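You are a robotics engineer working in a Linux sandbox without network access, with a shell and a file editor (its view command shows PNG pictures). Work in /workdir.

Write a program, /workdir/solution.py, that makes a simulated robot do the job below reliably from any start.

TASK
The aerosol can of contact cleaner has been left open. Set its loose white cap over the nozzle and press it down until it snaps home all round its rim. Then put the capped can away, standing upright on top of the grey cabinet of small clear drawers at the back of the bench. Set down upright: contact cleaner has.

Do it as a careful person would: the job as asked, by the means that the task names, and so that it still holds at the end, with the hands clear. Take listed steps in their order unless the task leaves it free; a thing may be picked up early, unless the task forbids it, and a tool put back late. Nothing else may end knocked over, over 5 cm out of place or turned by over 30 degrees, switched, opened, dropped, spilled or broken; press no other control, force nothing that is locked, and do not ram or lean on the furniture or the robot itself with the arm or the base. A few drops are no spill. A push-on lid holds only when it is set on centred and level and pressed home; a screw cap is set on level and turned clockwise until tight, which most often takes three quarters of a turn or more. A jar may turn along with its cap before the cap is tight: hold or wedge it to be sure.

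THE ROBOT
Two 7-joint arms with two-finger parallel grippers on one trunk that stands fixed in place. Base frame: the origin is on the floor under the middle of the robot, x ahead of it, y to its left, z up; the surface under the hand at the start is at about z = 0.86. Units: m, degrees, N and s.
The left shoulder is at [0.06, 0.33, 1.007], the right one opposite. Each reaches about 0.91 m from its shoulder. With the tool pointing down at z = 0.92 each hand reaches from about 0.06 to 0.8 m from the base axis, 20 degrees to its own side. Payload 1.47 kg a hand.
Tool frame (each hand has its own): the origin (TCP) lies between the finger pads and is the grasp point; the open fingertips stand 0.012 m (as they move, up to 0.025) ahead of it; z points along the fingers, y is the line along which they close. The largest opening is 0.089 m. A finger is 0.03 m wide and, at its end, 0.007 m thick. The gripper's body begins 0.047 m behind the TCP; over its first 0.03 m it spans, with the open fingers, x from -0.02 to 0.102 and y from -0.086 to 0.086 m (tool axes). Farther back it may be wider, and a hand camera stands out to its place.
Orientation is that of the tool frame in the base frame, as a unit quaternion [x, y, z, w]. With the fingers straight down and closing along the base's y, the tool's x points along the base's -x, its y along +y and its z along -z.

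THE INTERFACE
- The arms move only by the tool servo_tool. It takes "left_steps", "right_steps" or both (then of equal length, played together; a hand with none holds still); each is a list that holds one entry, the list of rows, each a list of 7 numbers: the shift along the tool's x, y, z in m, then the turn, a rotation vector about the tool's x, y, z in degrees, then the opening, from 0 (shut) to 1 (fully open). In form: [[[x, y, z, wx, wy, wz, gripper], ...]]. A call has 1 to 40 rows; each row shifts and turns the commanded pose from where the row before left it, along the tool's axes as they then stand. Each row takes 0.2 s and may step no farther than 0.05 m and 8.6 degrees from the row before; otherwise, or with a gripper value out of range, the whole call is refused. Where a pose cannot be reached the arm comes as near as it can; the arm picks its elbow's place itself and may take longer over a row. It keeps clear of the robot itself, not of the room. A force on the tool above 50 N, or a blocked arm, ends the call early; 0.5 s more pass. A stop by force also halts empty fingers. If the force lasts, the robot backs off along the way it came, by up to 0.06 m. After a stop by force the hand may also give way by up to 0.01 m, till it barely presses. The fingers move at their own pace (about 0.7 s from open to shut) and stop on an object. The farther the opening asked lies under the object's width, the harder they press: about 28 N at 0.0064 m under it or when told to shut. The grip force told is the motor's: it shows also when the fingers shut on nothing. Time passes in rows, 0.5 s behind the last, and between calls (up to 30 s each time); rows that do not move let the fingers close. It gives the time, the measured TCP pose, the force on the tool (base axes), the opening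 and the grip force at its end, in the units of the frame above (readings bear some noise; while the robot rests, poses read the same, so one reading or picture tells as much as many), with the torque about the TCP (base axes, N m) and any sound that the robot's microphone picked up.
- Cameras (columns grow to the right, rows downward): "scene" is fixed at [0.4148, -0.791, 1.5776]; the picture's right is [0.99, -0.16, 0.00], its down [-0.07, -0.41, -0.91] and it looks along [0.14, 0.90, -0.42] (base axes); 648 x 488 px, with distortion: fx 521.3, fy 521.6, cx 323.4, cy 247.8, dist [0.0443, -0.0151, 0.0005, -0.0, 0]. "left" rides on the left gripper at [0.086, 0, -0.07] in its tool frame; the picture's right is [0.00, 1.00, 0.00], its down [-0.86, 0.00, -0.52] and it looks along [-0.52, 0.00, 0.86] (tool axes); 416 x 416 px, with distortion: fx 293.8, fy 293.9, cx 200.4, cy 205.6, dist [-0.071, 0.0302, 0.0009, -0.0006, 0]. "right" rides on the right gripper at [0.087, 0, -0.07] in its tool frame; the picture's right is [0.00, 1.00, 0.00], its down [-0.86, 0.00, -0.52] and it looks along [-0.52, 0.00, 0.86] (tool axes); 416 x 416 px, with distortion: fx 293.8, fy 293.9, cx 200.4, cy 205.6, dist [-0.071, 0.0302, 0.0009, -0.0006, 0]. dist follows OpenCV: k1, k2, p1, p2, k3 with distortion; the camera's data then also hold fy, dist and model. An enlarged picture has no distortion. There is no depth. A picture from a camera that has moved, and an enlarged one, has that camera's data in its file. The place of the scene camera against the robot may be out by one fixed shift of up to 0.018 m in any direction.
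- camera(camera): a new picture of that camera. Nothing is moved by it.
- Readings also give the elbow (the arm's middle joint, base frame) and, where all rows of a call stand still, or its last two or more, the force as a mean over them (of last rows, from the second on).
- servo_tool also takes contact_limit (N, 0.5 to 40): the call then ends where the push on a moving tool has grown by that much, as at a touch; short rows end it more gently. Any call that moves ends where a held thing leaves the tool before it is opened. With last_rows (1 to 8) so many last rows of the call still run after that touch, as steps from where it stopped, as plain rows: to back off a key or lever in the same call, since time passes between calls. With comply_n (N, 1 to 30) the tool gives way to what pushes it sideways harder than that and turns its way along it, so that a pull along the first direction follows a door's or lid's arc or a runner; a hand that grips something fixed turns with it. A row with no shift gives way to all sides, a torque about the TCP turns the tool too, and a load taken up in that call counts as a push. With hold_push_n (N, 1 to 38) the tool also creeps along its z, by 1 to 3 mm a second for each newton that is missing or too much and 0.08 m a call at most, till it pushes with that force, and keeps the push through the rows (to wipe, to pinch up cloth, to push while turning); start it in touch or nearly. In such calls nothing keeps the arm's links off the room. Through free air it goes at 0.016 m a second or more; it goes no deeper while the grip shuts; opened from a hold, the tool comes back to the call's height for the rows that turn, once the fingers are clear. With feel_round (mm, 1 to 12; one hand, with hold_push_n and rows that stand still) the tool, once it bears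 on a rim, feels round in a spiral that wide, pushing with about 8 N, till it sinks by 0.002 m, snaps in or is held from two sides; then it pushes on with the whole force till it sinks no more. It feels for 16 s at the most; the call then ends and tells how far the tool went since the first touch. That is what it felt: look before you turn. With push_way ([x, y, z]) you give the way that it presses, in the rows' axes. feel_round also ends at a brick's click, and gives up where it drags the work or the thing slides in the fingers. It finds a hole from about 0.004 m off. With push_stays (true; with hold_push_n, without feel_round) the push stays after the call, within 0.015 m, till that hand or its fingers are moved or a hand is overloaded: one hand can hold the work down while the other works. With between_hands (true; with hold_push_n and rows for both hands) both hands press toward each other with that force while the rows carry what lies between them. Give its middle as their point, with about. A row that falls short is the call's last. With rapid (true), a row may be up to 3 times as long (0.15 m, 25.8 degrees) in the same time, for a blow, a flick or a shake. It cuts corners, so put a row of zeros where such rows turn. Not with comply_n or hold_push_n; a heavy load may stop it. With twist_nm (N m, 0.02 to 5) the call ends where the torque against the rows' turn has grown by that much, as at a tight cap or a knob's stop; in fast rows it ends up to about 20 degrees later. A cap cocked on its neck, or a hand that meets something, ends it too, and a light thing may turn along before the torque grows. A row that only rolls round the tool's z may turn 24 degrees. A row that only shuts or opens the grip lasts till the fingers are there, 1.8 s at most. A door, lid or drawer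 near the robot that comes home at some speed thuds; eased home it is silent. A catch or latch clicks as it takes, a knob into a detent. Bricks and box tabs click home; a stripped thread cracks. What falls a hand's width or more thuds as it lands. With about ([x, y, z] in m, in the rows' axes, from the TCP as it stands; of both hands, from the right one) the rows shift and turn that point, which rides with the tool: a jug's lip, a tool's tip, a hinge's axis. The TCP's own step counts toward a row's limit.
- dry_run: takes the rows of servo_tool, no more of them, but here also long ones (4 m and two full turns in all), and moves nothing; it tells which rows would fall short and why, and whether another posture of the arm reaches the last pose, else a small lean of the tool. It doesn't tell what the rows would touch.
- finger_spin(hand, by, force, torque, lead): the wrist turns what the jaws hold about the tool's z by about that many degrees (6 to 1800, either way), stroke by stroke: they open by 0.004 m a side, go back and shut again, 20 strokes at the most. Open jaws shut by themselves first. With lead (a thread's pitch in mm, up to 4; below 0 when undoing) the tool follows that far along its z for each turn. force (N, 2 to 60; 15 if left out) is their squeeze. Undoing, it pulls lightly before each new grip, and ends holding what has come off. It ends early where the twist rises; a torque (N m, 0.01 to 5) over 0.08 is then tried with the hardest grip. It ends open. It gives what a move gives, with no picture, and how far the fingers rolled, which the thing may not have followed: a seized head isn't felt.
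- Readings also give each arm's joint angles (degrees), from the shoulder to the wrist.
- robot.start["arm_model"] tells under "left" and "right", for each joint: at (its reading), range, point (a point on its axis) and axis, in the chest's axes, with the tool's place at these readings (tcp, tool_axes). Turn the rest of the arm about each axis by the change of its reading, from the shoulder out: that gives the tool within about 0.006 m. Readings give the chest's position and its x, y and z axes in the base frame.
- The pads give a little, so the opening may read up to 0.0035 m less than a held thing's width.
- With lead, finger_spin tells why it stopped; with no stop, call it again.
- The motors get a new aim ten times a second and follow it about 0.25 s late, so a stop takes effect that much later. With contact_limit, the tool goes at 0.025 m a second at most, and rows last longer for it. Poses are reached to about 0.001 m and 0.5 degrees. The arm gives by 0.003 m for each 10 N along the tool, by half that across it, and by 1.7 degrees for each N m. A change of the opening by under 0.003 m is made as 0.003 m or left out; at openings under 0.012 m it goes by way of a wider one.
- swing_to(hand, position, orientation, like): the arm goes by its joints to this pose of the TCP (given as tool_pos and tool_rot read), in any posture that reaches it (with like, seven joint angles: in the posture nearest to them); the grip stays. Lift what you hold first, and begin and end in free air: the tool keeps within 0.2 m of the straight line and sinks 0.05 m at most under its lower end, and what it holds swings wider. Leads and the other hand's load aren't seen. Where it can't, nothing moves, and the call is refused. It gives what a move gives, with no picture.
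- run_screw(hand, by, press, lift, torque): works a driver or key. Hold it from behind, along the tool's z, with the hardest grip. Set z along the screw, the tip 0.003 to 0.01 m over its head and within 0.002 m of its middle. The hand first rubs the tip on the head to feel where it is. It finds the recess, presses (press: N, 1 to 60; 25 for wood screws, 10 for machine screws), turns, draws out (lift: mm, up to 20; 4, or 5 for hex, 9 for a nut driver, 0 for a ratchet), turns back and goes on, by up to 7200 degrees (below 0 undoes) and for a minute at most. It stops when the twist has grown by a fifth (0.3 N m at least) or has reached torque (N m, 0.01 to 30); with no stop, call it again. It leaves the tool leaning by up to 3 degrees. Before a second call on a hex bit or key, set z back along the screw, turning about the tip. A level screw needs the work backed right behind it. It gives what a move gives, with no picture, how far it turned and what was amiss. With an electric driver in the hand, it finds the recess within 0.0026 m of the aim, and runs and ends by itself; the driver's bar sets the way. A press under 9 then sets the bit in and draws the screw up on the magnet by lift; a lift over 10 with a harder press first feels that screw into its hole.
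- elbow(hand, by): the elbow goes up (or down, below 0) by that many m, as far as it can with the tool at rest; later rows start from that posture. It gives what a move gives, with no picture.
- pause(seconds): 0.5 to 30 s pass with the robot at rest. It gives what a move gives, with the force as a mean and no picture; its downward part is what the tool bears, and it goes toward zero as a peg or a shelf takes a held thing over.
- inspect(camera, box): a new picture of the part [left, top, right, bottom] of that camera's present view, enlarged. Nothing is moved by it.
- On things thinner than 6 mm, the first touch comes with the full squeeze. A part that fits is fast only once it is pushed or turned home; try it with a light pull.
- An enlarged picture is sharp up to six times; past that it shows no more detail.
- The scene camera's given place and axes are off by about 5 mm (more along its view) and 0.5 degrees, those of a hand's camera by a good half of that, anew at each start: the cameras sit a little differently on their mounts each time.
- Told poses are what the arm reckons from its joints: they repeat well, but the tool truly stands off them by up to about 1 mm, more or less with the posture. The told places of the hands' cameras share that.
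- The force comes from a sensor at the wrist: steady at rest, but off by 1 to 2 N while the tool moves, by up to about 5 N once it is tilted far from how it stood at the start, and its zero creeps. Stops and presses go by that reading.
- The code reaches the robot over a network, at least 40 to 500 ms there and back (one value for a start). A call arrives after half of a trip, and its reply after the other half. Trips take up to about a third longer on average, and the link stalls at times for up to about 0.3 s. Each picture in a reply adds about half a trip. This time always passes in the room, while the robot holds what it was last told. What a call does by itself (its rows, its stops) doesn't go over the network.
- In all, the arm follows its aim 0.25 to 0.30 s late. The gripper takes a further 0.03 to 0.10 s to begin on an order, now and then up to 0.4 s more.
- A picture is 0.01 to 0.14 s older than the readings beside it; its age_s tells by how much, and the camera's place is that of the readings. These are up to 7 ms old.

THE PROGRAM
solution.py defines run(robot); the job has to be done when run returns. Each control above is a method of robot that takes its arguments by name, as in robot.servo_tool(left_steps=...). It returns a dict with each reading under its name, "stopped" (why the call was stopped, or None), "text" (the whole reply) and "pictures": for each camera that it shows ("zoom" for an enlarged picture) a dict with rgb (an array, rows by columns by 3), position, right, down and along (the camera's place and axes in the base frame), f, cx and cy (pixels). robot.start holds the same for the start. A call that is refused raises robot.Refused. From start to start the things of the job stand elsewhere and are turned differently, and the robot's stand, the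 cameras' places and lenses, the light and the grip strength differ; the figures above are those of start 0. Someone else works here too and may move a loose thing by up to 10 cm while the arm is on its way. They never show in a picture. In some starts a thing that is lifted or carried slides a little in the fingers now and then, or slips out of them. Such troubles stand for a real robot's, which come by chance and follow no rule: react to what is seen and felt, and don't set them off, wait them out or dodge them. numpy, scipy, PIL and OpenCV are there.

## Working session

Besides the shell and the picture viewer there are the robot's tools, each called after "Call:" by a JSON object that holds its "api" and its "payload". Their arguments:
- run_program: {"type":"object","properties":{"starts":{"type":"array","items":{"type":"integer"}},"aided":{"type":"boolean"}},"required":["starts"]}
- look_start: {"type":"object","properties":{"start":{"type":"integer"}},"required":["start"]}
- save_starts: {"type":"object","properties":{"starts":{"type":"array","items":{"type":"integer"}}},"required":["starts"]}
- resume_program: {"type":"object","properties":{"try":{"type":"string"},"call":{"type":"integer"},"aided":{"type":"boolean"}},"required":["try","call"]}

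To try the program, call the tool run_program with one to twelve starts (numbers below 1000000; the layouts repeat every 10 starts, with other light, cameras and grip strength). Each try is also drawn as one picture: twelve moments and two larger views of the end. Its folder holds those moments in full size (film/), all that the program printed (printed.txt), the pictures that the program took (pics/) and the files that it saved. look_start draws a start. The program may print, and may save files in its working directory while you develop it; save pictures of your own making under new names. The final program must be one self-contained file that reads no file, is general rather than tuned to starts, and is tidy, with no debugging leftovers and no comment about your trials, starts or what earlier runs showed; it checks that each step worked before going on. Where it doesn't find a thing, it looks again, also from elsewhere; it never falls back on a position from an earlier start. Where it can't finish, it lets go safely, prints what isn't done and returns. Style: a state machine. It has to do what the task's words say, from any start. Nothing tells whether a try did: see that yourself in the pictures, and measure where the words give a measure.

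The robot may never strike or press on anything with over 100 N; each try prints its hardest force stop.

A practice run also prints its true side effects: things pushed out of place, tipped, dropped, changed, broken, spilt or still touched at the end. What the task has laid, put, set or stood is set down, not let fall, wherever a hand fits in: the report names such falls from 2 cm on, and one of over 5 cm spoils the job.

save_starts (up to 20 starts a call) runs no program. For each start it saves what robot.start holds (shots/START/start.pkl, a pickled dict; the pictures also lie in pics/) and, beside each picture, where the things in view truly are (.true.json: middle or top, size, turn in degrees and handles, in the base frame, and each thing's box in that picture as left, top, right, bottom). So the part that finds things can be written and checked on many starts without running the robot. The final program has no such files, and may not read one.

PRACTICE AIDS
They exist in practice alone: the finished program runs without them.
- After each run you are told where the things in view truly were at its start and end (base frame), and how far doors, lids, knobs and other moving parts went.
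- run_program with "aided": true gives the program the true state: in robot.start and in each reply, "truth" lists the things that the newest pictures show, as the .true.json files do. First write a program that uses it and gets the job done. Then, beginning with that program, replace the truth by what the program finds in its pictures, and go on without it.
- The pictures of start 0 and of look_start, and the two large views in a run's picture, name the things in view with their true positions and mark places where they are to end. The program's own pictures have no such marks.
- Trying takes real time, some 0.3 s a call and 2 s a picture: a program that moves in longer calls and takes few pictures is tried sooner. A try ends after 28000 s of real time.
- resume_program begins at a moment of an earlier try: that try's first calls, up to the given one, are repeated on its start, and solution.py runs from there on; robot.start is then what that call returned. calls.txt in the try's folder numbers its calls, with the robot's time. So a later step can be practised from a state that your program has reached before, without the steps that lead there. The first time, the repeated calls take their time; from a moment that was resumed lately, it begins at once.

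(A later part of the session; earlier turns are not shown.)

```bash
cd /workdir; cat dev/job.py
```

```text
def tool_axes(pitch, yaw):
    """Fingers straight down, then pitched toward the bearing yaw; the camera is on the side away from it."""
    return Rotation.from_euler("ZY", [yaw, -pitch], degrees=True).as_matrix() @ np.diag([-1.0, 1.0, -1.0])


DOWN = tool_axes(0, 0)


def level_way(rotation):
    """The level direction in which the fingers point."""
    return unit(at_height(rotation[:, 2], 0.0))


def wrapped(degrees):
    return (degrees + 180.0) % 360.0 - 180.0


def at_height(point, z):
    return np.array([point[0], point[1], z])


def apart(a, b):
    return float(np.linalg.norm((a - b)[:2]))


class Arm:
    """One arm with its gripper and camera. It keeps track of the commanded pose, which rows start from."""

    FULL_WIDTH = 0.089

    def __init__(self, robot, hand, mounts):
        self.robot, self.hand, self.mounts = robot, hand, mounts
        self.mirror = 1 if hand == "right" else -1
        self.shoulder = np.array([0.06, -0.33 * self.mirror, 1.007])
        self.readings = dict(robot.start)
        self.sounds = ""
        self.opening = 1.0
        self.loaded = False
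        self.aim = self.pose()

    def read(self, name):
        return self.readings[f"{self.hand}_{name}"]

    def pose(self):
        return np.array(self.read("tool_pos")), Rotation.from_quat(self.read("tool_rot")).as_matrix()

    def push(self):
        """The upward force on the tool."""
        return self.read("ft_force")[2]

    def overhead(self, goal, pitch, yaw):
        """A pose with the fingers down, and a posture for it with the elbow up."""
        goal, rotation = np.array(goal, float), tool_axes(pitch, yaw)
        wrist = goal - 0.25 * rotation[:, 2] - self.shoulder
        toward, distance = self.mirror * bearing(wrist), np.linalg.norm(wrist[:2])
        lean, bend = 200 * distance + 70 * wrist[2] - 120, 280 - 200 * distance - 270 * wrist[2]
        roll = np.clip(wrapped(toward - 180 - self.mirror * yaw), -165, 165)
        return goal, rotation, [toward, lean, 0, bend, 0, 100, roll]

    def from_the_side(self, goal, slope, veer=0.0):
        """A pose with the fingers sloping down from level and the camera on top, and a posture for it."""
        reach = at_height(goal - self.shoulder, 0.0)
        inward = np.interp(np.linalg.norm(reach), [0.3, 0.5, 0.65], [65, 50, 25]) + veer
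        toward = bearing(reach) + self.mirror * inward
        posture = [self.mirror * bearing(reach - 0.33 * heading(toward)), 0, 0, 140, 80, 85, -135]
        return goal, tool_axes(slope - 90, toward + 180), posture

    def yaw_at(self, point, roll):
        """The hand's yaw over a point, with the wrist rolled this far from its stop."""
        return bearing(point - self.shoulder) - self.mirror * roll

    def within_reach(self, goal, rotation=DOWN):
        """The goal, drawn toward the shoulder as far as the arm's length requires."""
        wrist = goal - 0.27 * rotation[:, 2] - self.shoulder
        excess = np.linalg.norm(wrist[:2]) - np.sqrt(0.705 ** 2 - wrist[2] ** 2)
        return goal - max(excess, 0.0) * unit(at_height(wrist, 0.0))

    def call(self, control, **arguments):
        try:
            reply = getattr(self.robot, control)(**arguments)
        except self.robot.Refused as refusal:
            raise Setback(f"{control} was refused: {refusal}") from refusal
        self.readings.update(reply)
        self.sounds += "".join(line for line in reply["text"].splitlines() if line.startswith("heard"))
        return reply

    def holds(self):
        return self.read("grip_force") > 3.0 and self.read("width") > max(self.opening * self.FULL_WIDTH + 0.001, 0.05)

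    def check_load(self):
        if self.loaded and not self.holds():
            self.loaded = False
            self.aim = self.pose()
            raise Setback("the held thing slipped out of the fingers")

    def check_arrival(self):
        position, rotation = self.pose()
        turned = Rotation.from_matrix(rotation.T @ self.aim[1]).magnitude()
        if np.linalg.norm(position - self.aim[0]) > 0.005 or turned > np.radians(3):
            self.aim = position, rotation
            raise Setback("the arm fell short of a pose")

    def rows(self, way, step, turn):
        """Rows that go straight through each pose of the way in turn."""
        position, rotation = self.aim
        rows = []
        for goal, goal_rotation in way:
            spin = Rotation.from_matrix(rotation.T @ goal_rotation).as_rotvec(degrees=True)
            count = int(np.ceil(max(1, np.linalg.norm(goal - position) / step, np.linalg.norm(spin) / turn)))
            for _ in range(count):
                rows.append([*(rotation.T @ (goal - position) / count).tolist(), *(spin / count).tolist(), self.opening])
                rotation = rotation @ Rotation.from_rotvec(spin / count, degrees=True).as_matrix()
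            position = goal
        return rows

    def reaches(self, *way):
        rows = self.rows(way, 0.1, 20.0)
        return "every row is in reach" in self.call("dry_run", **{f"{self.hand}_steps": [rows]})["text"]

    def follow(self, *way, step=0.045, touch=None, pressing=False):
        """Goes through some poses. With touch (N), it ends at a contact and tells whether there was one."""
        rows = self.rows(way, 0.005 if touch else step, 8.0)
        options = {"contact_limit": touch} if touch else {}
        for first in range(0, len(rows), 40):
            stopped = self.call("servo_tool", **{f"{self.hand}_steps": [rows[first:first + 40]]}, **options)["stopped"]
            self.check_load()
            if stopped and touch:
                self.aim = self.pose()[0], way[-1][1]
                return True
            if stopped:
                self.aim = self.pose()
                raise Setback(stopped)
        self.aim = way[-1]
        if not pressing:
            self.check_arrival()
        return False

    def move(self, goal, rotation=None, **options):
        return self.follow((goal, self.aim[1] if rotation is None else rotation), **options)

    def shift(self, by, **options):
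        return self.move(self.aim[0] + by, **options)

    def raised(self, z):
        """The present pose, at this height or above."""
        position, rotation = self.aim
        return self.within_reach(at_height(position, max(position[2], z)), rotation), rotation

    def swing(self, goal, rotation, posture):
        """Goes by the joints to a pose in free air, in the posture nearest to the given one."""
        self.call("swing_to", hand=self.hand, position=goal.tolist(), like=list(map(float, posture)),
                  orientation=Rotation.from_matrix(rotation).as_quat().tolist())
        self.aim = goal, rotation
        self.check_load()
        self.check_arrival()

    def park(self):
        """Out of the other arm's way, with the camera on the bench."""
        self.swing(*self.overhead((0.22, -0.40 * self.mirror, 1.24), 15, 68 * self.mirror))

    def grip(self, opening):
        self.opening, self.loaded = opening, False
        self.call("servo_tool", **{f"{self.hand}_steps": [[[0, 0, 0, 0, 0, 0, opening]] * 3]})

    def take(self, opening):
        self.grip(opening)
        if not self.holds():
            raise Setback("the fingers closed on nothing")
        self.loaded = True

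    def look(self, shrink=1):
        self.call("camera", camera=self.hand)
        return self.last_view(shrink)

    def last_view(self, shrink):
        view = View(self.hand, self.readings["pictures"][self.hand], self.mounts, shrink)
        cover_fingers(view, *self.pose(), self.read("width"))
        return view


BENCH_LOOKOUTS = [((0.29, -0.08, 1.31), -8, 10), ((0.45, -0.08, 1.22), -5, 0), ((0.35, -0.35, 1.25), -10, -20),
                  ((0.40, 0.14, 1.24), 0, 15), ((0.27, 0.42, 1.22), 0, 70)]
CABINET_LOOKOUTS = [((0.45, -0.02, 1.31), 35, 0), ((0.42, -0.16, 1.32), 38, 10), ((0.38, -0.30, 1.28), 40, 10)]
TRAVEL_Z = BENCH_Z + 0.28
OVER_CAN_Z = BENCH_Z + 0.225
CAP_GRASP, CAN_GRASP = 0.028, 0.095
CAP_OPENING = 0.66
CAN_SLOPE = 5
CAP_TURN = 15, 28
PRESS_FORCE = 22
MOST_SURVEYS, MOST_LIKE_SETBACKS = 30, 5

SURE = {CAP: 0.50, OPEN_CAN: 0.46, CAPPED_CAN: 0.46, CABINET: 0.38}
SURE_CLOSE_UP = 0.38
SURE_HALF_HIDDEN = 0.26
SURE_OF_MOUTH = 0.28


def surest(sightings):
    best = max(sightings, key=lambda sighting: sighting.score - SURE[sighting.shape], default=None)
    return best if best and best.score > SURE[best.shape] else None


def stands(thing):
    return abs(thing.axis[2]) > 0.5


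def reversed_ends(thing):
    return thing._replace(foot=thing.foot + thing.shape.height * thing.axis, axis=-thing.axis)


class Survey:
    """The front of the bench as both hand cameras see it from one lookout."""

    SPAN = 0.30, 0.48

    def __init__(self, views, y):
        self.views, self.middle = views, np.array([0.42, y, BENCH_Z])

    def standing(self, shape):
        return find_standing(self.views, shape, self.middle, self.SPAN, 0.006, 4)[0]

    def lying_poses(self, colour, turn):
        """Points on the axis of a thing on its side, where its top shows this colour, with every bearing."""
        spots = self.middle + lattice(*(np.arange(-s, s, 0.005) for s in self.SPAN), [RADIUS])
        spots = spots[np.any([colour(view, spots + RADIUS * UP) for view in self.views], 0)]
        axes = heading(np.arange(0, 360, turn))
        return np.repeat(spots, len(axes), 0), np.tile(axes, (len(spots), 1))

    def can(self):
        shapes = OPEN_CAN, CAPPED_CAN
        can = surest([self.standing(shape) for shape in shapes])
        bands, axes = self.lying_poses(View.teal, 6)
        if can or not len(axes):
            return can
        feet = bands - BAND_HEIGHT * axes
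        return surest([find_lying(self.views, shape, shape.middle(feet, axes), axes)[0] for shape in shapes])

    def cap(self):
        sightings = [self.standing(CAP)]
        middles, axes = self.lying_poses(View.pale, 24)
        if sightings[0].score < SURE[CAP] + 0.2 and len(axes):
            sightings += find_lying(self.views, CAP, middles, axes, 6)
        return surest(sightings)

    def clearance(self, start, end):
        """How far a line on the bench is from the nearest spot that is not seen to be bare."""
        spots = at_height(start, BENCH_Z) + lattice(*[np.arange(-0.3, 0.3, 0.01)] * 2, [0.0])
        taken = spots[~np.any([view.orange(spots) for view in self.views], 0)]
        line = np.linspace(start, end, 8)
        return np.linalg.norm(taken[:, None, :2] - line[:, :2], axis=2).min(initial=0.3)


class Job:
    """The state machine: each state does one step, checks it and returns the next state."""

    def __init__(self, robot):
        mounts = Mounts()
        self.right, self.left = Arm(robot, "right", mounts), Arm(robot, "left", mounts)
        self.arm, self.watcher = self.left, self.right
        self.can = self.cap = self.cabinet = None
        self.bench = None
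        self.rest = None
        self.cap_home = self.put_away = False

    def run(self):
        state, surveys, setbacks = self.survey, 0, Counter()
        while state:
            if state == self.survey:
                surveys += 1
                if surveys > MOST_SURVEYS or max(setbacks.values(), default=0) >= MOST_LIKE_SETBACKS:
                    break
            try:
                state = state()
            except Setback as setback:
                report = f"{state.__name__}: {setback}"
                print(report)
                setbacks[report] += 1
                state = self.put_back if self.arm.loaded else self.stand_back
        if not self.cap_home:
            print("Not done: the cap is not pressed home on the can.")
        if not self.put_away:
            print("Not done: the can does not stand on the cabinet.")

    def use(self, arm):
        """Makes this the working arm, and parks the other one."""
        if arm is not self.arm:
            self.arm.park()
            self.arm, self.watcher = arm, self.arm
        return arm

    def use_nearer_arm(self, point):
        return self.use(self.left if point[1] > 0.08 else self.right)

    # ---- finding things

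    def survey(self):
        """Finds the can and the cap on the bench, from one lookout after another, and picks the next step."""
        missing = "can"
        for lookout in BENCH_LOOKOUTS:
            arm = self.use_nearer_arm(lookout[0])
            arm.swing(*arm.overhead(*lookout))
            bench = Survey([arm.look(), self.watcher.look()], lookout[0][1] + 0.05 * arm.mirror)
            if lookout is BENCH_LOOKOUTS[0]:
                self.bench = bench
            if missing == "can":
                self.can, self.cap = bench.can(), None
                if not self.can:
                    continue
                self.cap_home &= stands(self.can) and self.can.shape is CAPPED_CAN
                if not stands(self.can):
                    return self.stand_can_up
                if self.can.shape is CAPPED_CAN:
                    return self.step_for_capped_can()
            missing = "cap"
            for view in bench.views:
                view.cover(cylinder(self.can.foot, 0.155, RADIUS + 0.003))
            self.cap = bench.cap()
            if self.cap:
                return self.step_for_loose_cap()
        if missing == "can" and self.cabinet:
            return self.visit_cabinet
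        raise Setback(f"the {missing} is nowhere to be seen")

    def out_of_reach(self, thing):
        return apart(thing.foot, self.right.within_reach(at_height(thing.foot, TRAVEL_Z))) > 0

    def step_for_capped_can(self):
        if self.out_of_reach(self.can):
            return self.move_can
        if not self.cap_home:
            return self.press_cap
        return self.take_can if self.cabinet else self.find_cabinet

    def step_for_loose_cap(self):
        if self.out_of_reach(self.can):
            return self.move_can
        if not stands(self.cap):
            return self.stand_cap_up
        return self.move_cap if self.out_of_reach(self.cap) else self.take_cap

    @staticmethod
    def spot_nearby(view, thing):
        seen = find_standing([view], thing.shape, thing.foot, (0.12, 0.12), 0.003, 3)[0]
        return seen if seen.score > SURE[thing.shape] - 0.05 else None

    def look_over(self, thing, *yaws):
        """Measures a standing thing from above, and follows it if it has been moved.

        The two views are turned against each other, so they also tell how the camera sits on its mount.
        """
        arm = self.arm
        for _ in range(3):
            views, places = [], []
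            for yaw in yaws:
                arm.swing(*arm.overhead(arm.within_reach(at_height(thing.foot, TRAVEL_Z)), 0, yaw))
                views.append(arm.look())
                thing = self.spot_nearby(views[-1], thing)
                if not thing:
                    raise Setback("it is not where it was seen")
                places.append(thing.foot)
            if apart(*places) < 0.014:
                reaches = 14, 10, 8, 6, 4, 3, 2, 2
< truncated lines 366-418 >
...rm.move(at_height(grasp, arm.aim[0][2]))
        if arm.move(grasp, touch=4):
            raise Setback("the fingers met something on the way down to the cap")
        arm.take(CAP_OPENING)
        self.rest = arm.aim

    def take_cap(self):
        self.measure_can()
        yaw = self.look_over_cap()
        if self.cap.axis[2] < 0:
            return self.lay_cap_down
        if self.room_for_hand(yaw) < 0.008:
            return self.move_can
        self.grip_cap()
        return self.seat_cap

    def look_past_cap(self, aside):
        """Brings the held cap over the can, or this far beyond it, and looks down."""
        arm = self.arm
        rotation = tool_axes(0, bearing(-arm.aim[1][:, 0]))
        over = arm.within_reach(at_height(self.can.foot - aside * rotation[:, 0], OVER_CAN_Z))
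        arm.follow(arm.raised(OVER_CAN_Z), (over, rotation))
        view = arm.look()
        view.cover(cylinder(over - (CAP_GRASP + 0.001) * UP, 0.05, RADIUS + 0.001))
        return view

    def hover_over_can(self):
        """Makes sure that the can is under the cap; if it has been moved, finds it anew."""
        seen = find_standing([self.look_past_cap(0.0)], OPEN_CAN, self.can.foot, (0.03, 0.03), 0.002)[0]
        if seen.score > SURE_HALF_HIDDEN and apart(seen.foot, self.can.foot) < 0.003:
            return
        for aside in (0.05, 0.05, 0.12, 0.05):
            expected = self.can
            self.can = self.spot_nearby(self.look_past_cap(aside), expected) or expected
            if self.can is not expected and apart(self.can.foot, expected.foot) < 0.02:
                return
        raise Setback("the can is not where it was seen")

    def seat_cap(self):
        arm = self.arm
        self.hover_over_can()
        tcp = arm.pose()[0]
        hang = tcp[2] - find_held_cap(arm.last_view(2), tcp, -CAP_GRASP - 0.026, -CAP_GRASP + 0.004).foot[2]
        seat = self.can.foot + (CAP_SEAT + hang) * UP
        if apart(seat, arm.aim[0]) > 0.001:
            arm.move(at_height(seat, OVER_CAN_Z))
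        arm.sounds = ""
        if not arm.move(seat - 0.022 * UP, touch=4) or arm.pose()[0][2] > seat[2] + 0.014:
            raise Setback("the cap did not settle on the can's rim")
        arm.grip(1.0)
        arm.follow(arm.raised(TRAVEL_Z))
        self.can = self.can._replace(shape=CAPPED_CAN)
        return self.press_cap

    def press_cap(self):
        """Presses on the middle of the cap with the shut fingers until it snaps home."""
        self.measure_can()
        arm = self.arm
        top = self.can.foot + (CAPPED_HEIGHT + 0.025) * UP
        arm.grip(0.0)
        arm.move(top + 0.02 * UP)
        unloaded = arm.push()
        if not arm.move(top - 0.015 * UP, touch=4) or abs(arm.pose()[0][2] - top[2]) > 0.008:
            raise Setback("the cap is not at the height of the can's rim")
        for depth in (0.014, 0.004, 0.004, 0.004):
            arm.shift(-depth * UP, step=0.0015, pressing=True)
            if arm.push() - unloaded > PRESS_FORCE:
                break
        arm.move(top + 0.03 * UP, step=0.01)
        arm.grip(1.0)
        self.cap_home = "snap" in arm.sounds or self.cap_bears_can()
        arm.sounds = ""
        if not self.cap_home:
            raise Setback("the cap has not snapped home")
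        arm.follow(arm.raised(TRAVEL_Z))
        return self.survey if self.cabinet else self.find_cabinet

    def cap_bears_can(self):
        """A light pull: a cap that is home brings the can's weight with it."""
        arm = self.arm
        grasp = self.can.foot + (CAP_SEAT + CAP_GRASP) * UP
        if arm.move(grasp, touch=4):
            raise Setback("the fingers met the cap")
        empty = arm.push()
        arm.take(CAP_OPENING)
        self.rest = arm.aim
        arm.shift(0.006 * UP, step=0.002)
        arm.call("pause", seconds=0.6)
        weight = empty - arm.push()
        arm.move(grasp - 0.004 * UP, touch=3)
        arm.grip(1.0)
        return weight > 1.0

    # ---- putting the can away

    def grip_can(self):
        """Grips the standing can from the side, coming in over bare bench."""
        arm = self.arm
        grasp = self.can.foot + CAN_GRASP * UP

        def room(pose):
            back = -level_way(pose[1])
            return min(self.bench.clearance(grasp + 0.09 * back, grasp + 0.2 * back), 0.04)

        poses = [arm.from_the_side(grasp, CAN_SLOPE, veer) for veer in (0, -12, -24, 12, -36, 24)]
        for _, rotation, posture in sorted(poses, key=room, reverse=True):
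            ready = grasp - 0.12 * level_way(rotation) + 0.04 * UP
            with suppress(Setback):
                arm.swing(at_height(ready, TRAVEL_Z + 0.06), rotation, posture)
                if arm.reaches((ready, rotation), (grasp, rotation), (grasp + 0.15 * UP, rotation)):
                    break
        else:
            raise Setback("the can is out of reach")
        self.look_closely(self.can)
        arm.move(ready)
        grasp = self.look_closely(self.can).foot + CAN_GRASP * UP
        if arm.move(grasp, touch=4):
            raise Setback("the fingers met something on the way to the can")
        arm.take(0.0)
        self.rest = arm.aim

    def take_can(self):
        self.use(self.right)
        self.grip_can()
        return self.carry_can

    def berth(self):
        """The spot on the front right of the cabinet's top, which is open to above, and the hand's axes there."""
        back = self.cabinet.axis
        place = self.cabinet.foot + CABINET_HEIGHT * UP - 0.015 * back - 0.115 * np.cross(UP, back)
        return place, tool_axes(CAN_SLOPE - 90, bearing(self.right.shoulder - place) + 20)

    def carry_can(self):
        """Brings the can before the cabinet, sees how it hangs in the fingers, and sets it down by touch."""
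        arm = self.arm
        place, rotation = self.berth()
        way_in = level_way(rotation)

        def way_to(z):
            return arm.raised(BENCH_Z + CAN_GRASP + 0.12), (at_height(place - 0.17 * way_in, z), rotation)

        heights = place[2] + CAN_GRASP + np.arange(0.10, 0.015, -0.01)
        ceiling = next((z for z in heights if arm.reaches(*way_to(z), (at_height(place, z + 0.005), rotation))), None)
        if ceiling is None:
            raise Setback("the cabinet's top is out of reach")
        arm.follow(*way_to(min(ceiling, place[2] + CAN_GRASP + 0.06)))
        tcp = arm.pose()[0]
        hang = CAP_SEAT + tcp[2] - find_held_cap(arm.look(3), tcp, -0.035, CAP_SEAT - CAN_GRASP + 0.008).foot[2]
        if ceiling - hang < place[2] + 0.012:
            raise Setback("the can has slid too far in the fingers")
        height = min(ceiling, place[2] + hang + 0.06)
        arm.follow(arm.raised(height), (at_height(place, height), rotation), step=0.03)
        if not arm.move(place + (CAN_GRASP - 0.02) * UP, touch=3):
            raise Setback("the cabinet's top is not under the can")
        arm.grip(1.0)
        arm.shift(-0.14 * way_in, step=0.02)
        return self.check_result

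    def visit_cabinet(self):
        """A can that is not on the bench may have come to stand on the cabinet."""
        arm = self.use(self.right)
        place, rotation = self.berth()
        lookout = place - 0.32 * level_way(rotation) + 0.17 * UP
        arm.swing(lookout, rotation, arm.from_the_side(lookout, CAN_SLOPE)[2])
        return self.check_result

    def check_result(self):
        """Looks for the capped can standing on the cabinet, with the hand drawn back."""
        arm = self.arm
        place, rotation = self.berth()
        for distance, height in ((0.24, 0.17), (0.32, 0.20)):
            arm.move(place - distance * level_way(rotation) + height * UP)
            if surest(find_standing([arm.look()], CAPPED_CAN, place, (0.06, 0.06), 0.002, 3)):
                self.put_away = True
                return None
        raise Setback("the can is not seen standing on the cabinet")

    # ---- recovering

    def put_back(self):
        """Sets the held thing down by touch at its resting place."""
        arm = self.arm
        goal, rotation = self.rest
        with suppress(Setback):
            if arm.aim[0][0] > 0.74:
                arm.shift(0.02 * UP - 0.17 * level_way(arm.aim[1]), step=0.02)
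            if apart(arm.aim[0], goal) > 0.01:
                height = goal[2] + 0.21
                arm.follow(arm.raised(height), (arm.within_reach(at_height(goal, height), rotation), rotation))
            if arm.aim[0][2] > goal[2] + 0.09:
                arm.move(goal + 0.085 * UP)
        with suppress(Setback):
            if arm.loaded:
                arm.move(at_height(arm.aim[0], goal[2] - 0.015), touch=3)
        return self.stand_back

    def stand_back(self):
        """Opens the hand and draws it back into free air."""
        arm = self.arm
        with suppress(Setback):
            arm.grip(1.0)
            position, rotation = arm.aim
            if position[2] < BENCH_Z + 0.2 or position[0] > 0.7:
                arm.shift(-0.1 * (rotation[:, 2] if rotation[2, 2] < -0.3 else level_way(rotation)), step=0.02)
        with suppress(Setback):
            arm.follow(arm.raised(TRAVEL_Z))
        return self.survey

    def free_spot(self, height, slope, other):
        """A side pose for standing a thing on the bench, with the most room for it, the hand and the other thing."""
        def room(pose):
            spot, back = pose[0], -level_way(pose[1])
            gaps = [apart(spot + d * back, other.foot) - 0.11 for d in np.arange(0, 0.4, 0.04)] if other else []
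            return min(gaps + [self.bench.clearance(spot, spot + (0.3 if slope < 15 else 0.1) * back)])

        spots = lattice(np.arange(0.22, 0.35, 0.03), np.arange(-0.22, 0.17, 0.03), [BENCH_Z + height])
        spots = [spot for spot in spots if max(apart(spot, arm.shoulder) for arm in (self.arm, self.right)) < 0.55]
        return max((self.arm.from_the_side(spot, slope) for spot in spots), key=room)

    def bring(self, goal, rotation, posture, other):
        """Carries the held thing to a pose over the bench, low where the way is free, and sets it down."""
        arm = self.arm
        self.rest = arm.aim
        low = max(goal[2], arm.aim[0][2]) + 0.075
        way = arm.raised(low), (at_height(goal, low), rotation)
        passes = np.linspace(arm.aim[0], goal, 10)
        if (other is None or min(apart(point, other.foot) for point in passes) > 0.22) and arm.reaches(*way):
            arm.follow(*way)
        else:
            arm.follow(arm.raised(TRAVEL_Z))
            arm.swing(at_height(goal, TRAVEL_Z + 0.02), rotation, posture)
        self.rest = goal, rotation
        return self.put_back

    def move_can(self):
        """Stands the can where it is in reach and leaves room round the cap."""
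        self.use(self.left if apart(self.can.foot, self.right.shoulder) > 0.7 else self.right)
        pose = self.free_spot(CAN_GRASP, CAN_SLOPE, self.cap)
        self.grip_can()
        return self.bring(*pose, None)

    def move_cap(self):
        """Stands the cap where the right hand reaches it."""
        arm = self.use_nearer_arm(self.cap.foot)
        yaw = self.look_over_cap()
        if self.cap.axis[2] < 0:
            return self.lay_cap_down
        if self.room_for_hand(yaw) < 0.008:
            return self.move_can
        spot = self.free_spot(CAP_GRASP, CAP_TURN[1], self.can)[0]
        self.grip_cap()
        self.cap = self.cap._replace(foot=at_height(spot, BENCH_Z))
        return self.bring(*arm.overhead(spot, 0, arm.yaw_at(spot, self.roomiest_roll())), self.can)

    @staticmethod
    def refine_lying(views, thing):
        poses = lattice(*[np.arange(-0.03, 0.031, 0.003)] * 2, [0.0], bearing(thing.axis) + np.arange(-16, 17, 4))
        middle = thing.shape.middle(thing.foot, thing.axis)
        seen = find_lying(views, thing.shape, middle + poses[:, :3], heading(poses[:, 3]))[0]
        if seen.score < SURE_CLOSE_UP:
            raise Setback("it does not lie where it was seen")
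        return seen

    def measure_lying(self, thing):
        """Measures a thing on its side from above, with the camera toward its top."""
        arm = self.arm
        over = arm.within_reach(at_height(thing.shape.middle(thing.foot, thing.axis), TRAVEL_Z))
        arm.swing(*arm.overhead(over, 0, bearing(-thing.axis)))
        views = [arm.look()]
        arm.shift(-0.04 * UP - 0.04 * unit(at_height(over - arm.shoulder, 0.0)))
        return self.refine_lying(views + [arm.look()], thing)

    def grip_from_above(self, grasp, pitch, yaw, opening):
        arm = self.arm
        rotation = tool_axes(pitch, yaw)
        if apart(arm.within_reach(grasp + 0.075 * UP, rotation), grasp) > 0.005:
            rotation = tool_axes(0, yaw)
        arm.follow((arm.within_reach(grasp + 0.2 * UP), tool_axes(0, yaw)), (grasp + 0.075 * UP, rotation))
        if arm.move(grasp, touch=4) and arm.pose()[0][2] > grasp[2] + 0.008:
            raise Setback("the fingers met something on the way down")
        arm.take(opening)

    def stand_can_up(self):
        self.use_nearer_arm(self.can.shape.middle(self.can.foot, self.can.axis))
        pose = self.free_spot(CAN_GRASP, CAN_SLOPE, None)
        can = self.measure_lying(self.can)
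        self.grip_from_above(can.foot + CAN_GRASP * can.axis + 0.002 * UP, CAN_SLOPE, bearing(-can.axis), 0.0)
        return self.bring(*pose, None)

    def quarter_turn(self, grasp, yaw):
        """Turns the cap so that what faces the camera's side of the hand comes to face up."""
        if self.room_for_hand(yaw, 0.16) < 0.012:
            return self.move_can
        pitch, slope = CAP_TURN
        pose = self.free_spot(CAP_GRASP + 0.006, slope, self.can)
        self.grip_from_above(grasp, pitch, yaw, CAP_OPENING)
        return self.bring(*pose, self.can)

    def lay_cap_down(self):
        """A cap that stands on its head is first laid on its side."""
        arm = self.arm
        yaw = arm.yaw_at(self.cap.foot, self.roomiest_roll(0.16))
        arm.swing(*arm.overhead(arm.within_reach(at_height(self.cap.foot, TRAVEL_Z)), 0, yaw))
        return self.quarter_turn(at_height(self.cap.foot, BENCH_Z + CAP_GRASP), yaw)

    def stand_cap_up(self):
        """Looks into the nearer end of the lying cap to tell its mouth from its top, then stands it up."""
        arm = self.use_nearer_arm(self.cap.foot)
        cap = self.cap if self.cap.axis @ (arm.shoulder - self.cap.foot) > 0 else reversed_ends(self.cap)
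        middle = CAP.middle(cap.foot, cap.axis)
        arm.swing(*arm.overhead(at_height(middle + 0.16 * cap.axis, BENCH_Z + 0.26), 15, bearing(-cap.axis)))
        view = arm.look()
        seen = self.refine_lying([view], cap)
        self.cap = self.measure_lying(reversed_ends(seen) if mouth_evidence(view, seen) > SURE_OF_MOUTH else seen)
        return self.quarter_turn(self.cap.foot + CAP_GRASP * self.cap.axis + 0.002 * UP, bearing(-self.cap.axis))


def run(robot):
    Job(robot).run()
```

```bash
cd /workdir; cat dev/vision.py
```

```text
"""Caps the can of contact cleaner and stands it on the drawer cabinet.

Things are found by laying their outlines on the edges in the hand cameras' pictures. The job is a state machine:
survey, take_cap, seat_cap, press_cap, find_cabinet, take_can, carry_can, check_result. After a setback the hand
is emptied and the bench is surveyed anew; what has fallen over or lies out of place is stood up first.
"""
from collections import Counter, namedtuple
from contextlib import suppress

import cv2
import numpy as np
from scipy.spatial.transform import Rotation

UP = np.array([0.0, 0.0, 1.0])
BENCH_Z = 0.86
RADIUS = 0.033
CAP_HEIGHT = 0.0455
CAP_WALL = 0.0015
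CAP_SEAT = 0.130
CAPPED_HEIGHT = CAP_SEAT + CAP_HEIGHT
BAND_HEIGHT = 0.111
CABINET_LENGTH, CABINET_DEPTH, CABINET_HEIGHT = 0.388, 0.148, 0.30


class Setback(Exception):
    """A step did not work out; the job goes on from a fresh look."""


def unit(v):
    return v / np.maximum(np.linalg.norm(v, axis=-1, keepdims=True), 1e-9)


def heading(degrees):
    a = np.radians(degrees)
    return np.stack([np.cos(a), np.sin(a), np.zeros_like(a)], -1)


def bearing(v):
    return float(np.degrees(np.arctan2(v[1], v[0])))


class View:
    """One picture with its camera, ready for matching outlines."""

    BINS = 8
    MIX = np.array([[0.33, 1.0, 0.6], [0.33, 0.0, -1.2], [0.33, -1.0, 0.6]], np.float32)

    def __init__(self, camera, picture, mount, shrink=1):
        self.camera, self.mount = camera, mount
        self.eye = np.array(picture["position"], float)
        self.axes = np.array([picture[k] for k in ("right", "down", "along")], float)
        self.focal = np.array([picture["f"], picture.get("fy", picture["f"])]) / shrink
        self.centre = (np.array([picture["cx"], picture["cy"]]) + 0.5) / shrink - 0.5
        self.dist = picture.get("dist", [0.0] * 5)
        rgb = cv2.resize(picture["rgb"], None, fx=1 / shrink, fy=1 / shrink, interpolation=cv2.INTER_AREA)
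        self.rgb = cv2.GaussianBlur(rgb.astype(np.float32), (0, 0), 0.9)
        self.tones = np.log(self.rgb + 25.0) @ self.MIX
        self.clear = np.zeros(self.rgb.shape[:2], np.uint8)
        self.clear[3:-3, 3:-3] = 1
        self._edges = None

    def project(self, points, error=None):
        """Pixels of points in the base frame; error is the camera's shift and turn on its mount."""
        error = self.mount[self.camera] if error is None else error
        turn = np.eye(3) + np.cross(np.eye(3), error[3:])
        local = (points - self.eye - error[:3] @ self.axes) @ (self.axes.T @ turn)
        depth = np.maximum(local[..., 2], 1e-3)
        x, y = np.clip(local[..., 0] / depth, -2, 2), np.clip(local[..., 1] / depth, -2, 2)
        k1, k2, p1, p2, _ = self.dist
        r2 = np.minimum(x * x + y * y, 1.5)
        gain = 1 + r2 * (k1 + k2 * r2)
        u = x * gain + 2 * p1 * x * y + p2 * (r2 + 2 * x * x)
        v = y * gain + 2 * p2 * x * y + p1 * (r2 + 2 * y * y)
        return np.stack([u, v], -1) * self.focal + self.centre

    def cover(self, corners):
        """Marks what lies behind a convex body as unseen."""
        hull = cv2.convexHull(np.round(self.project(corners)).astype(np.int32))
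        cv2.fillConvexPoly(self.clear, hull, 0)

    def cells(self, pixels):
        """Rows, columns and whether the picture shows the room there."""
        height, width = self.clear.shape
        cols = np.clip(pixels[..., 0] + 0.5, 0, width - 1).astype(int)
        rows = np.clip(pixels[..., 1] + 0.5, 0, height - 1).astype(int)
        return rows, cols, self.clear[rows, cols] > 0

    def colours(self, points):
        """Log red, green and blue at these points, and whether the picture shows them."""
        rows, cols, clear = self.cells(self.project(points))
        return np.moveaxis(np.log(self.rgb[rows, cols] + 10.0), -1, 0), clear

    def teal(self, points):
        (red, green, blue), clear = self.colours(points)
        return clear & (np.minimum(green, blue + 0.1) - red > 0.2)

    def pale(self, points):
        (red, _, blue), clear = self.colours(points)
        return clear & (red - blue < 0.5) & (blue > 4.0)

    def orange(self, points):
        (red, green, blue), clear = self.colours(points)
        return clear & (red - blue > 0.5) & (red - green > 0.2)

    def edges(self):
        """For each direction, how surely an edge with that normal lies at or near each pixel."""
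        if self._edges is None:
            gx, gy = (cv2.Sobel(self.tones, cv2.CV_32F, *order, scale=0.125) for order in ((1, 0), (0, 1)))
            angles = np.arange(self.BINS) * np.pi / self.BINS
            slopes = [np.linalg.norm(gx * np.cos(a) + gy * np.sin(a), axis=2).astype(np.float32) for a in angles]
            maps = []
            for k, slope in enumerate(slopes):
                slope = np.maximum(slope - 1.3 * slopes[k - self.BINS // 2], 0)
                sure = cv2.dilate(slope / (slope + 0.03), np.ones((3, 3), np.uint8))
                maps.append(cv2.GaussianBlur(sure, (0, 0), 1.0))
            self._edges = np.array(maps)
        return self._edges

    def nearest_edges(self, pixels, normals, reach):
        """Offset along each normal to the likeliest edge, and that edge's strength (0 to 1)."""
        offsets = np.arange(-reach - 1.5, reach + 1.6, 0.5)
        across = normals[:, ::-1] * [1, -1]
        strips = []
        for side in (-1.5, 0.0, 1.5):
            spots = (pixels + side * across)[:, None] + offsets[:, None] * normals[:, None]
            strips.append(cv2.remap(self.tones, spots.astype(np.float32), None, cv2.INTER_LINEAR,
                                    borderMode=cv2.BORDER_REPLICATE))
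        profile = sum(strips) / 3
        slope = np.linalg.norm(profile[:, 4:] - profile[:, :-4], axis=2) / 2
        aslant = np.linalg.norm(strips[2] - strips[0], axis=2)[:, 3:-3] / 3
        before, middle, after, offsets = slope[:, :-2], slope[:, 1:-1], slope[:, 2:], offsets[3:-3]
        clean = np.maximum(middle - aslant, 0) * ((middle >= before) & (middle > after))
        strength = clean / (clean + 0.02)
        best = np.arange(len(pixels)), np.argmax(strength * np.exp(-0.5 * (offsets / reach) ** 2), 1)
        fraction = (after - before)[best] / np.maximum(2 * (2 * middle - before - after)[best], 1e-6)
        return offsets[best[1]] + 0.5 * np.clip(fraction, -0.5, 0.5), strength[best]


class Round:
    """A body of revolution. rings: (radius, height, way the end at it faces, or 0 for a painted line)."""

    def __init__(self, height, rings, walls):
        self.height, self.rings, self.walls = height, np.array(rings), np.array(walls)

    def middle(self, foot, axis):
        return foot + axis * self.height / 2

    def frame(self, foot, axis, eye):
        level = np.sum((eye - foot) * axis, -1, keepdims=True)
        outward = eye - foot - level * axis
        toward = unit(outward + 1e-6)
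        return toward, np.cross(axis, toward), np.linalg.norm(outward, axis=-1, keepdims=True), level

    def outline(self, foot, axis, eye, count):
        """Points on the edges as seen from the eye, their directions, and which of them show."""
        toward, beside, distance, level = self.frame(foot, axis, eye)
        radius, height, facing = np.repeat(self.rings, count, 0).T
        angle = np.tile((np.arange(count) + 0.5) * 2 * np.pi / count, len(self.rings))
        shows = (distance * np.cos(angle) > radius * 1.1) | ((level - height) * facing > 0)
        share = (np.arange(count // 4) + 0.5) / (count // 4)
        wall_height = np.tile((self.walls[:, 1:2] + share * np.diff(self.walls[:, 1:])).ravel(), 2)
        wall_radius = np.tile(np.repeat(self.walls[:, 0], len(share)), 2)
        wall_angle = np.arccos(np.minimum(wall_radius / distance, 1)) * np.repeat([1, -1], len(wall_height) // 2)
        shows = np.hstack([shows, distance > wall_radius * 1.3])
        on_wall = np.r_[0 * angle, 1 + 0 * wall_height][:, None]
        angle = np.hstack([np.tile(angle, (len(foot), 1)), wall_angle])[..., None]
        cos, sin = np.cos(angle), np.sin(angle)
        toward, beside, axis = toward[:, None], beside[:, None], axis[:, None]
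        points = (foot[:, None] + np.r_[height, wall_height][:, None] * axis
                  + np.r_[radius, wall_radius][:, None] * (cos * toward + sin * beside))
        return points, on_wall * axis + (1 - on_wall) * (cos * beside - sin * toward), shows


class Cabinet:
    """A box with four by four drawers; its foot is the middle of its base, its axis points to its back."""

    def __init__(self):
        front, back, end, top = -CABINET_DEPTH / 2, CABINET_DEPTH / 2, CABINET_LENGTH / 2, CABINET_HEIGHT
        lines = [((front, y, 0), (front, y, top), 0) for y in np.linspace(-end, end, 5)]
        lines += [((front, -end, z), (front, end, z), 0) for z in np.linspace(0, top, 5)[[0, 0, 1, 2, 3, 4]]]
        lines.append(((back, -end, top), (back, end, top), 0))
        for side in (-1, 1):
            y = side * end
            lines += [((front, y, top), (back, y, top), 0), ((front, y, 0), (back, y, 0), side),
                      ((back, y, 0), (back, y, top), side)]
        self.starts, self.ends, self.sides = (np.array(part, float) for part in zip(*lines))

    def middle(self, foot, axis):
        return foot

    def outline(self, foot, axis, eye, count):
        count //= 3
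        share = ((np.arange(count) + 0.5) / count)[:, None]
        local = (self.starts[:, None] + share * (self.ends - self.starts)[:, None]).reshape(-1, 3)
        along = np.repeat(unit(self.ends - self.starts), count, 0)
        frame = np.stack([axis, np.cross(UP, axis), np.broadcast_to(UP, axis.shape)], 1)
        sides = np.repeat(self.sides, count)
        beside = np.sum((eye - foot) * frame[:, 1], -1, keepdims=True)
        return foot[:, None] + local @ frame, along @ frame, (sides == 0) | (beside * sides > CABINET_LENGTH / 2)


CAN_WALLS = [(0.0321, 0.004, 0.066), (0.0321, 0.066, 0.128)]
CAP = Round(CAP_HEIGHT, [(0.0325, 0.0, -1), (0.0317, 0.0435, 1)], [(0.0323, 0.0, 0.041)])
OPEN_CAN = Round(0.1615, [(0.0318, 0.004, -1), (0.0312, 0.1281, 1), (0.0156, 0.1486, 1), (0.0127, 0.150, 1),
                          (0.008, 0.1595, 1)], CAN_WALLS)
CAPPED_CAN = Round(CAPPED_HEIGHT, [(0.0318, 0.004, -1), (0.0325, 0.1303, 0), (0.0317, 0.1743, 1)],
                   CAN_WALLS + [(0.0323, 0.130, 0.171)])
CABINET = Cabinet()

Sighting = namedtuple("Sighting", "shape foot axis score")


def traced(view, shape, foot, axis, count):
    """The outline of each pose in the picture: points, pixels, unit normals and what can be seen."""
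    points, directions, shows = shape.outline(foot, axis, view.eye, count)
    pixels = view.project(points)
    normals = unit((view.project(points + 0.001 * directions) - pixels)[..., ::-1] * [1, -1])
    return points, pixels, normals, shows


def rate(views, shape, feet, axes):
    """How well the pictures' edges follow the shape's outline in each of many poses."""
    scores = []
    for first in range(0, len(feet), 2000):
        part = slice(first, first + 2000)
        total, seen = 0.0, 0.0
        for view in views:
            _, pixels, normals, shows = traced(view, shape, feet[part], axes[part], 16)
            rows, cols, clear = view.cells(pixels)
            bins = np.round(np.arctan2(normals[..., 1], normals[..., 0]) * View.BINS / np.pi).astype(int) % View.BINS
            total = total + np.sum(view.edges()[bins, rows, cols] * (shows & clear), 1)
            seen = seen + np.sum(shows * np.where(clear, 1.0, 0.3), 1)
        scores.append(total / seen)
    return np.concatenate(scores)


def freedom(shifts=(), turns=()):
    """The ways in which a fit may move a thing, each as long as the error to be expected."""
    return np.array([np.r_[s, 0, 0, 0] for s in shifts] + [np.r_[0, 0, 0, t] for t in turns])


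FLAT = freedom(0.02 * np.eye(3)[:2])


def fit(views, shape, foot, axis, ways, reaches=(5, 4, 3, 3, 2, 2), learn_above=1.0):
    """Lays the outline on the edges of all views, allowing for each camera's error on its mount.

    What a fit that scores over learn_above tells of these errors is kept.
    """
    cameras = sorted({view.camera for view in views})
    mount = views[0].mount
    spread = np.array([mount.spread[camera] for camera in cameras])
    start = np.array([mount[camera] for camera in cameras])
    free = len(ways)
    state = np.zeros(free + start.size)
    score = 0.0
    for reach in reaches:
        errors = start + np.einsum("ki,kij->kj", state[free:].reshape(-1, 6), spread)
        normal, pull = np.eye(len(state)), -state
        middle = shape.middle(foot, axis)
        support, expected = 0.0, 0.0
        for view in views:
            k = cameras.index(view.camera)
            points, _, normals, shows = (a[0] for a in traced(view, shape, foot[None], axis[None], 48))
            pixels = view.project(points, errors[k])
            use = shows & view.cells(pixels)[2]
            expected += use.sum() + 0.3 * (shows & ~use).sum()
            if use.sum() < 5:
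                continue
            points, pixels, normals = points[use], pixels[use], normals[use]
            offsets, strength = view.nearest_edges(pixels, normals, reach)
            moved = {i: view.project(points + 0.01 * (way[:3] + np.cross(way[3:], points - middle)), errors[k])
                     for i, way in enumerate(ways)}
            for i, step in enumerate(spread[k]):
                moved[free + 6 * k + i] = view.project(points, errors[k] + 0.01 * step)
            slopes = np.zeros((len(points), len(state)))
            for i, there in moved.items():
                slopes[:, i] = np.sum((there - pixels) * normals, 1) / 0.01
            weight = 0.3 * strength ** 2 / (1 + (offsets / (0.4 * reach)) ** 2)
            normal += slopes.T @ (slopes * weight[:, None])
            pull = pull + slopes.T @ (offsets * weight)
            support += np.sum(strength * np.exp(-0.5 * (offsets / 1.3) ** 2))
        step = np.linalg.solve(normal, pull)
        state = state + step
        twist = step[:free] @ ways
        turn = Rotation.from_rotvec(twist[3:])
        foot, axis = middle + twist[:3] + turn.apply(foot - middle), turn.apply(axis)
        score = support / expected
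    if score > learn_above:
        doubt = np.linalg.inv(normal)
        for k, camera in enumerate(cameras):
            part = slice(free + 6 * k, free + 6 * k + 6)
            mount[camera] = start[k] + state[part] @ spread[k]
            mount.spread[camera] = np.linalg.cholesky(doubt[part, part] + 0.02 * np.eye(6)).T @ spread[k]
    return Sighting(shape, foot, axis, score)


def search(views, shape, feet, axes, ways, tries=3):
    """Fits the shape at the best few of many poses; the sightings, best first."""
    scores = rate(views, shape, feet, axes)
    middles = shape.middle(feet, axes)
    found = []
    for _ in range(tries):
        best = np.argmax(scores)
        found.append(fit(views, shape, feet[best], axes[best], ways))
        scores[(np.linalg.norm(middles - middles[best], axis=1) < 0.012) & (axes @ axes[best] > 0.9)] = -1
    return sorted(found, key=lambda sighting: -sighting.score)


def lattice(*ranges):
    return np.stack(np.meshgrid(*ranges, indexing="ij"), -1).reshape(-1, len(ranges))


def find_standing(views, shape, centre, span, step, tries=2):
    """The shape upright at the height of centre, within span (x, y) of it."""
    feet = centre + lattice(*(np.arange(-s, s + step / 2, step) for s in span), [0.0])
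    return search(views, shape, feet, np.tile(UP, (len(feet), 1)), FLAT, tries)


def find_lying(views, shape, middles, axes, tries=3):
    """The shape on its side, at or near one of these poses."""
    ways = freedom(np.diag([0.02, 0.02, 0.002]), [0.2 * UP])
    return search(views, shape, middles - axes * shape.height / 2, axes, ways, tries)


def find_held_cap(view, tcp, lowest, highest):
    """The upright cap on the fingers' axis, its rim between two heights over the TCP."""
    feet = tcp + lattice([-0.002, 0.0, 0.002], [-0.002, 0.0, 0.002], np.arange(lowest, highest, 0.001))
    return search([view], CAP, feet, np.tile(UP, (len(feet), 1)), freedom(np.diag([0.001, 0.001, 0.01])), 1)[0]


def mouth_evidence(view, cap):
    """How clearly the edge of the inner floor shows through that end of the cap which faces the camera."""
    middle = CAP.middle(cap.foot, cap.axis)
    outward = cap.axis * np.sign((view.eye - middle) @ cap.axis)
    toward, beside, _, _ = CAP.frame(middle, outward, view.eye)
    angles = np.linspace(0, 2 * np.pi, 72, endpoint=False)[:, None]
    spokes = np.cos(angles) * toward + np.sin(angles) * beside
    floor = middle - (CAP_HEIGHT / 2 - CAP_WALL) * outward + (RADIUS - 2 * CAP_WALL) * spokes
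    rays = view.eye - floor
    at_mouth = floor + rays * ((CAP_HEIGHT - CAP_WALL) / (rays @ outward))[:, None]
    pixels = view.project(floor)
    normals = unit((view.project(floor + 0.001 * np.cross(outward, spokes)) - pixels)[:, ::-1] * [1, -1])
    shows = view.cells(pixels)[2] & (np.linalg.norm(at_mouth - middle - CAP_HEIGHT / 2 * outward, axis=1) < 0.026)
    if shows.sum() < 8:
        raise Setback("the cap's end is not in view")
    offsets, strength = view.nearest_edges(pixels[shows], normals[shows], 3)
    return float(np.mean(strength * np.exp(-0.5 * (offsets - np.median(offsets)) ** 2)))


def cylinder(foot, height, radius):
    ring = foot + radius * heading(np.arange(0, 360, 15))
    return np.vstack([ring, ring + height * UP])


def find_drawers(views):
    poses = lattice(np.arange(0.6, 1.0, 0.008), np.arange(-0.4, 0.4, 0.008), [BENCH_Z], np.arange(-12, 13, 3))
    return search(views, CABINET, poses[:, :3], heading(poses[:, 3]), freedom(np.diag([0.02, 0.02, 0.002]), [0.1 * UP]))[0]


class Mounts(dict):
    """Each camera's estimated shift (m) and turn (rad) on its mount, and how far off they may be."""

    def __init__(self):
        super().__init__({camera: np.zeros(6) for camera in ("left", "right", "scene")})
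        hand = np.diag(np.repeat([0.0025, 0.004], 3))
        self.spread = {"left": hand, "right": hand, "scene": np.diag(np.repeat([0.012, 0.009], 3))}


def cover_fingers(view, position, rotation, width):
    for side in (-1, 1):
        corners = [(x, side * (width / 2 + y), z) for x in (-0.018, 0.018)
                   for y, z in ((-0.001, 0.024), (0.010, 0.024), (-0.001, -0.04), (0.04, -0.04))]
        view.cover(position + np.array(corners) @ rotation.T)
```

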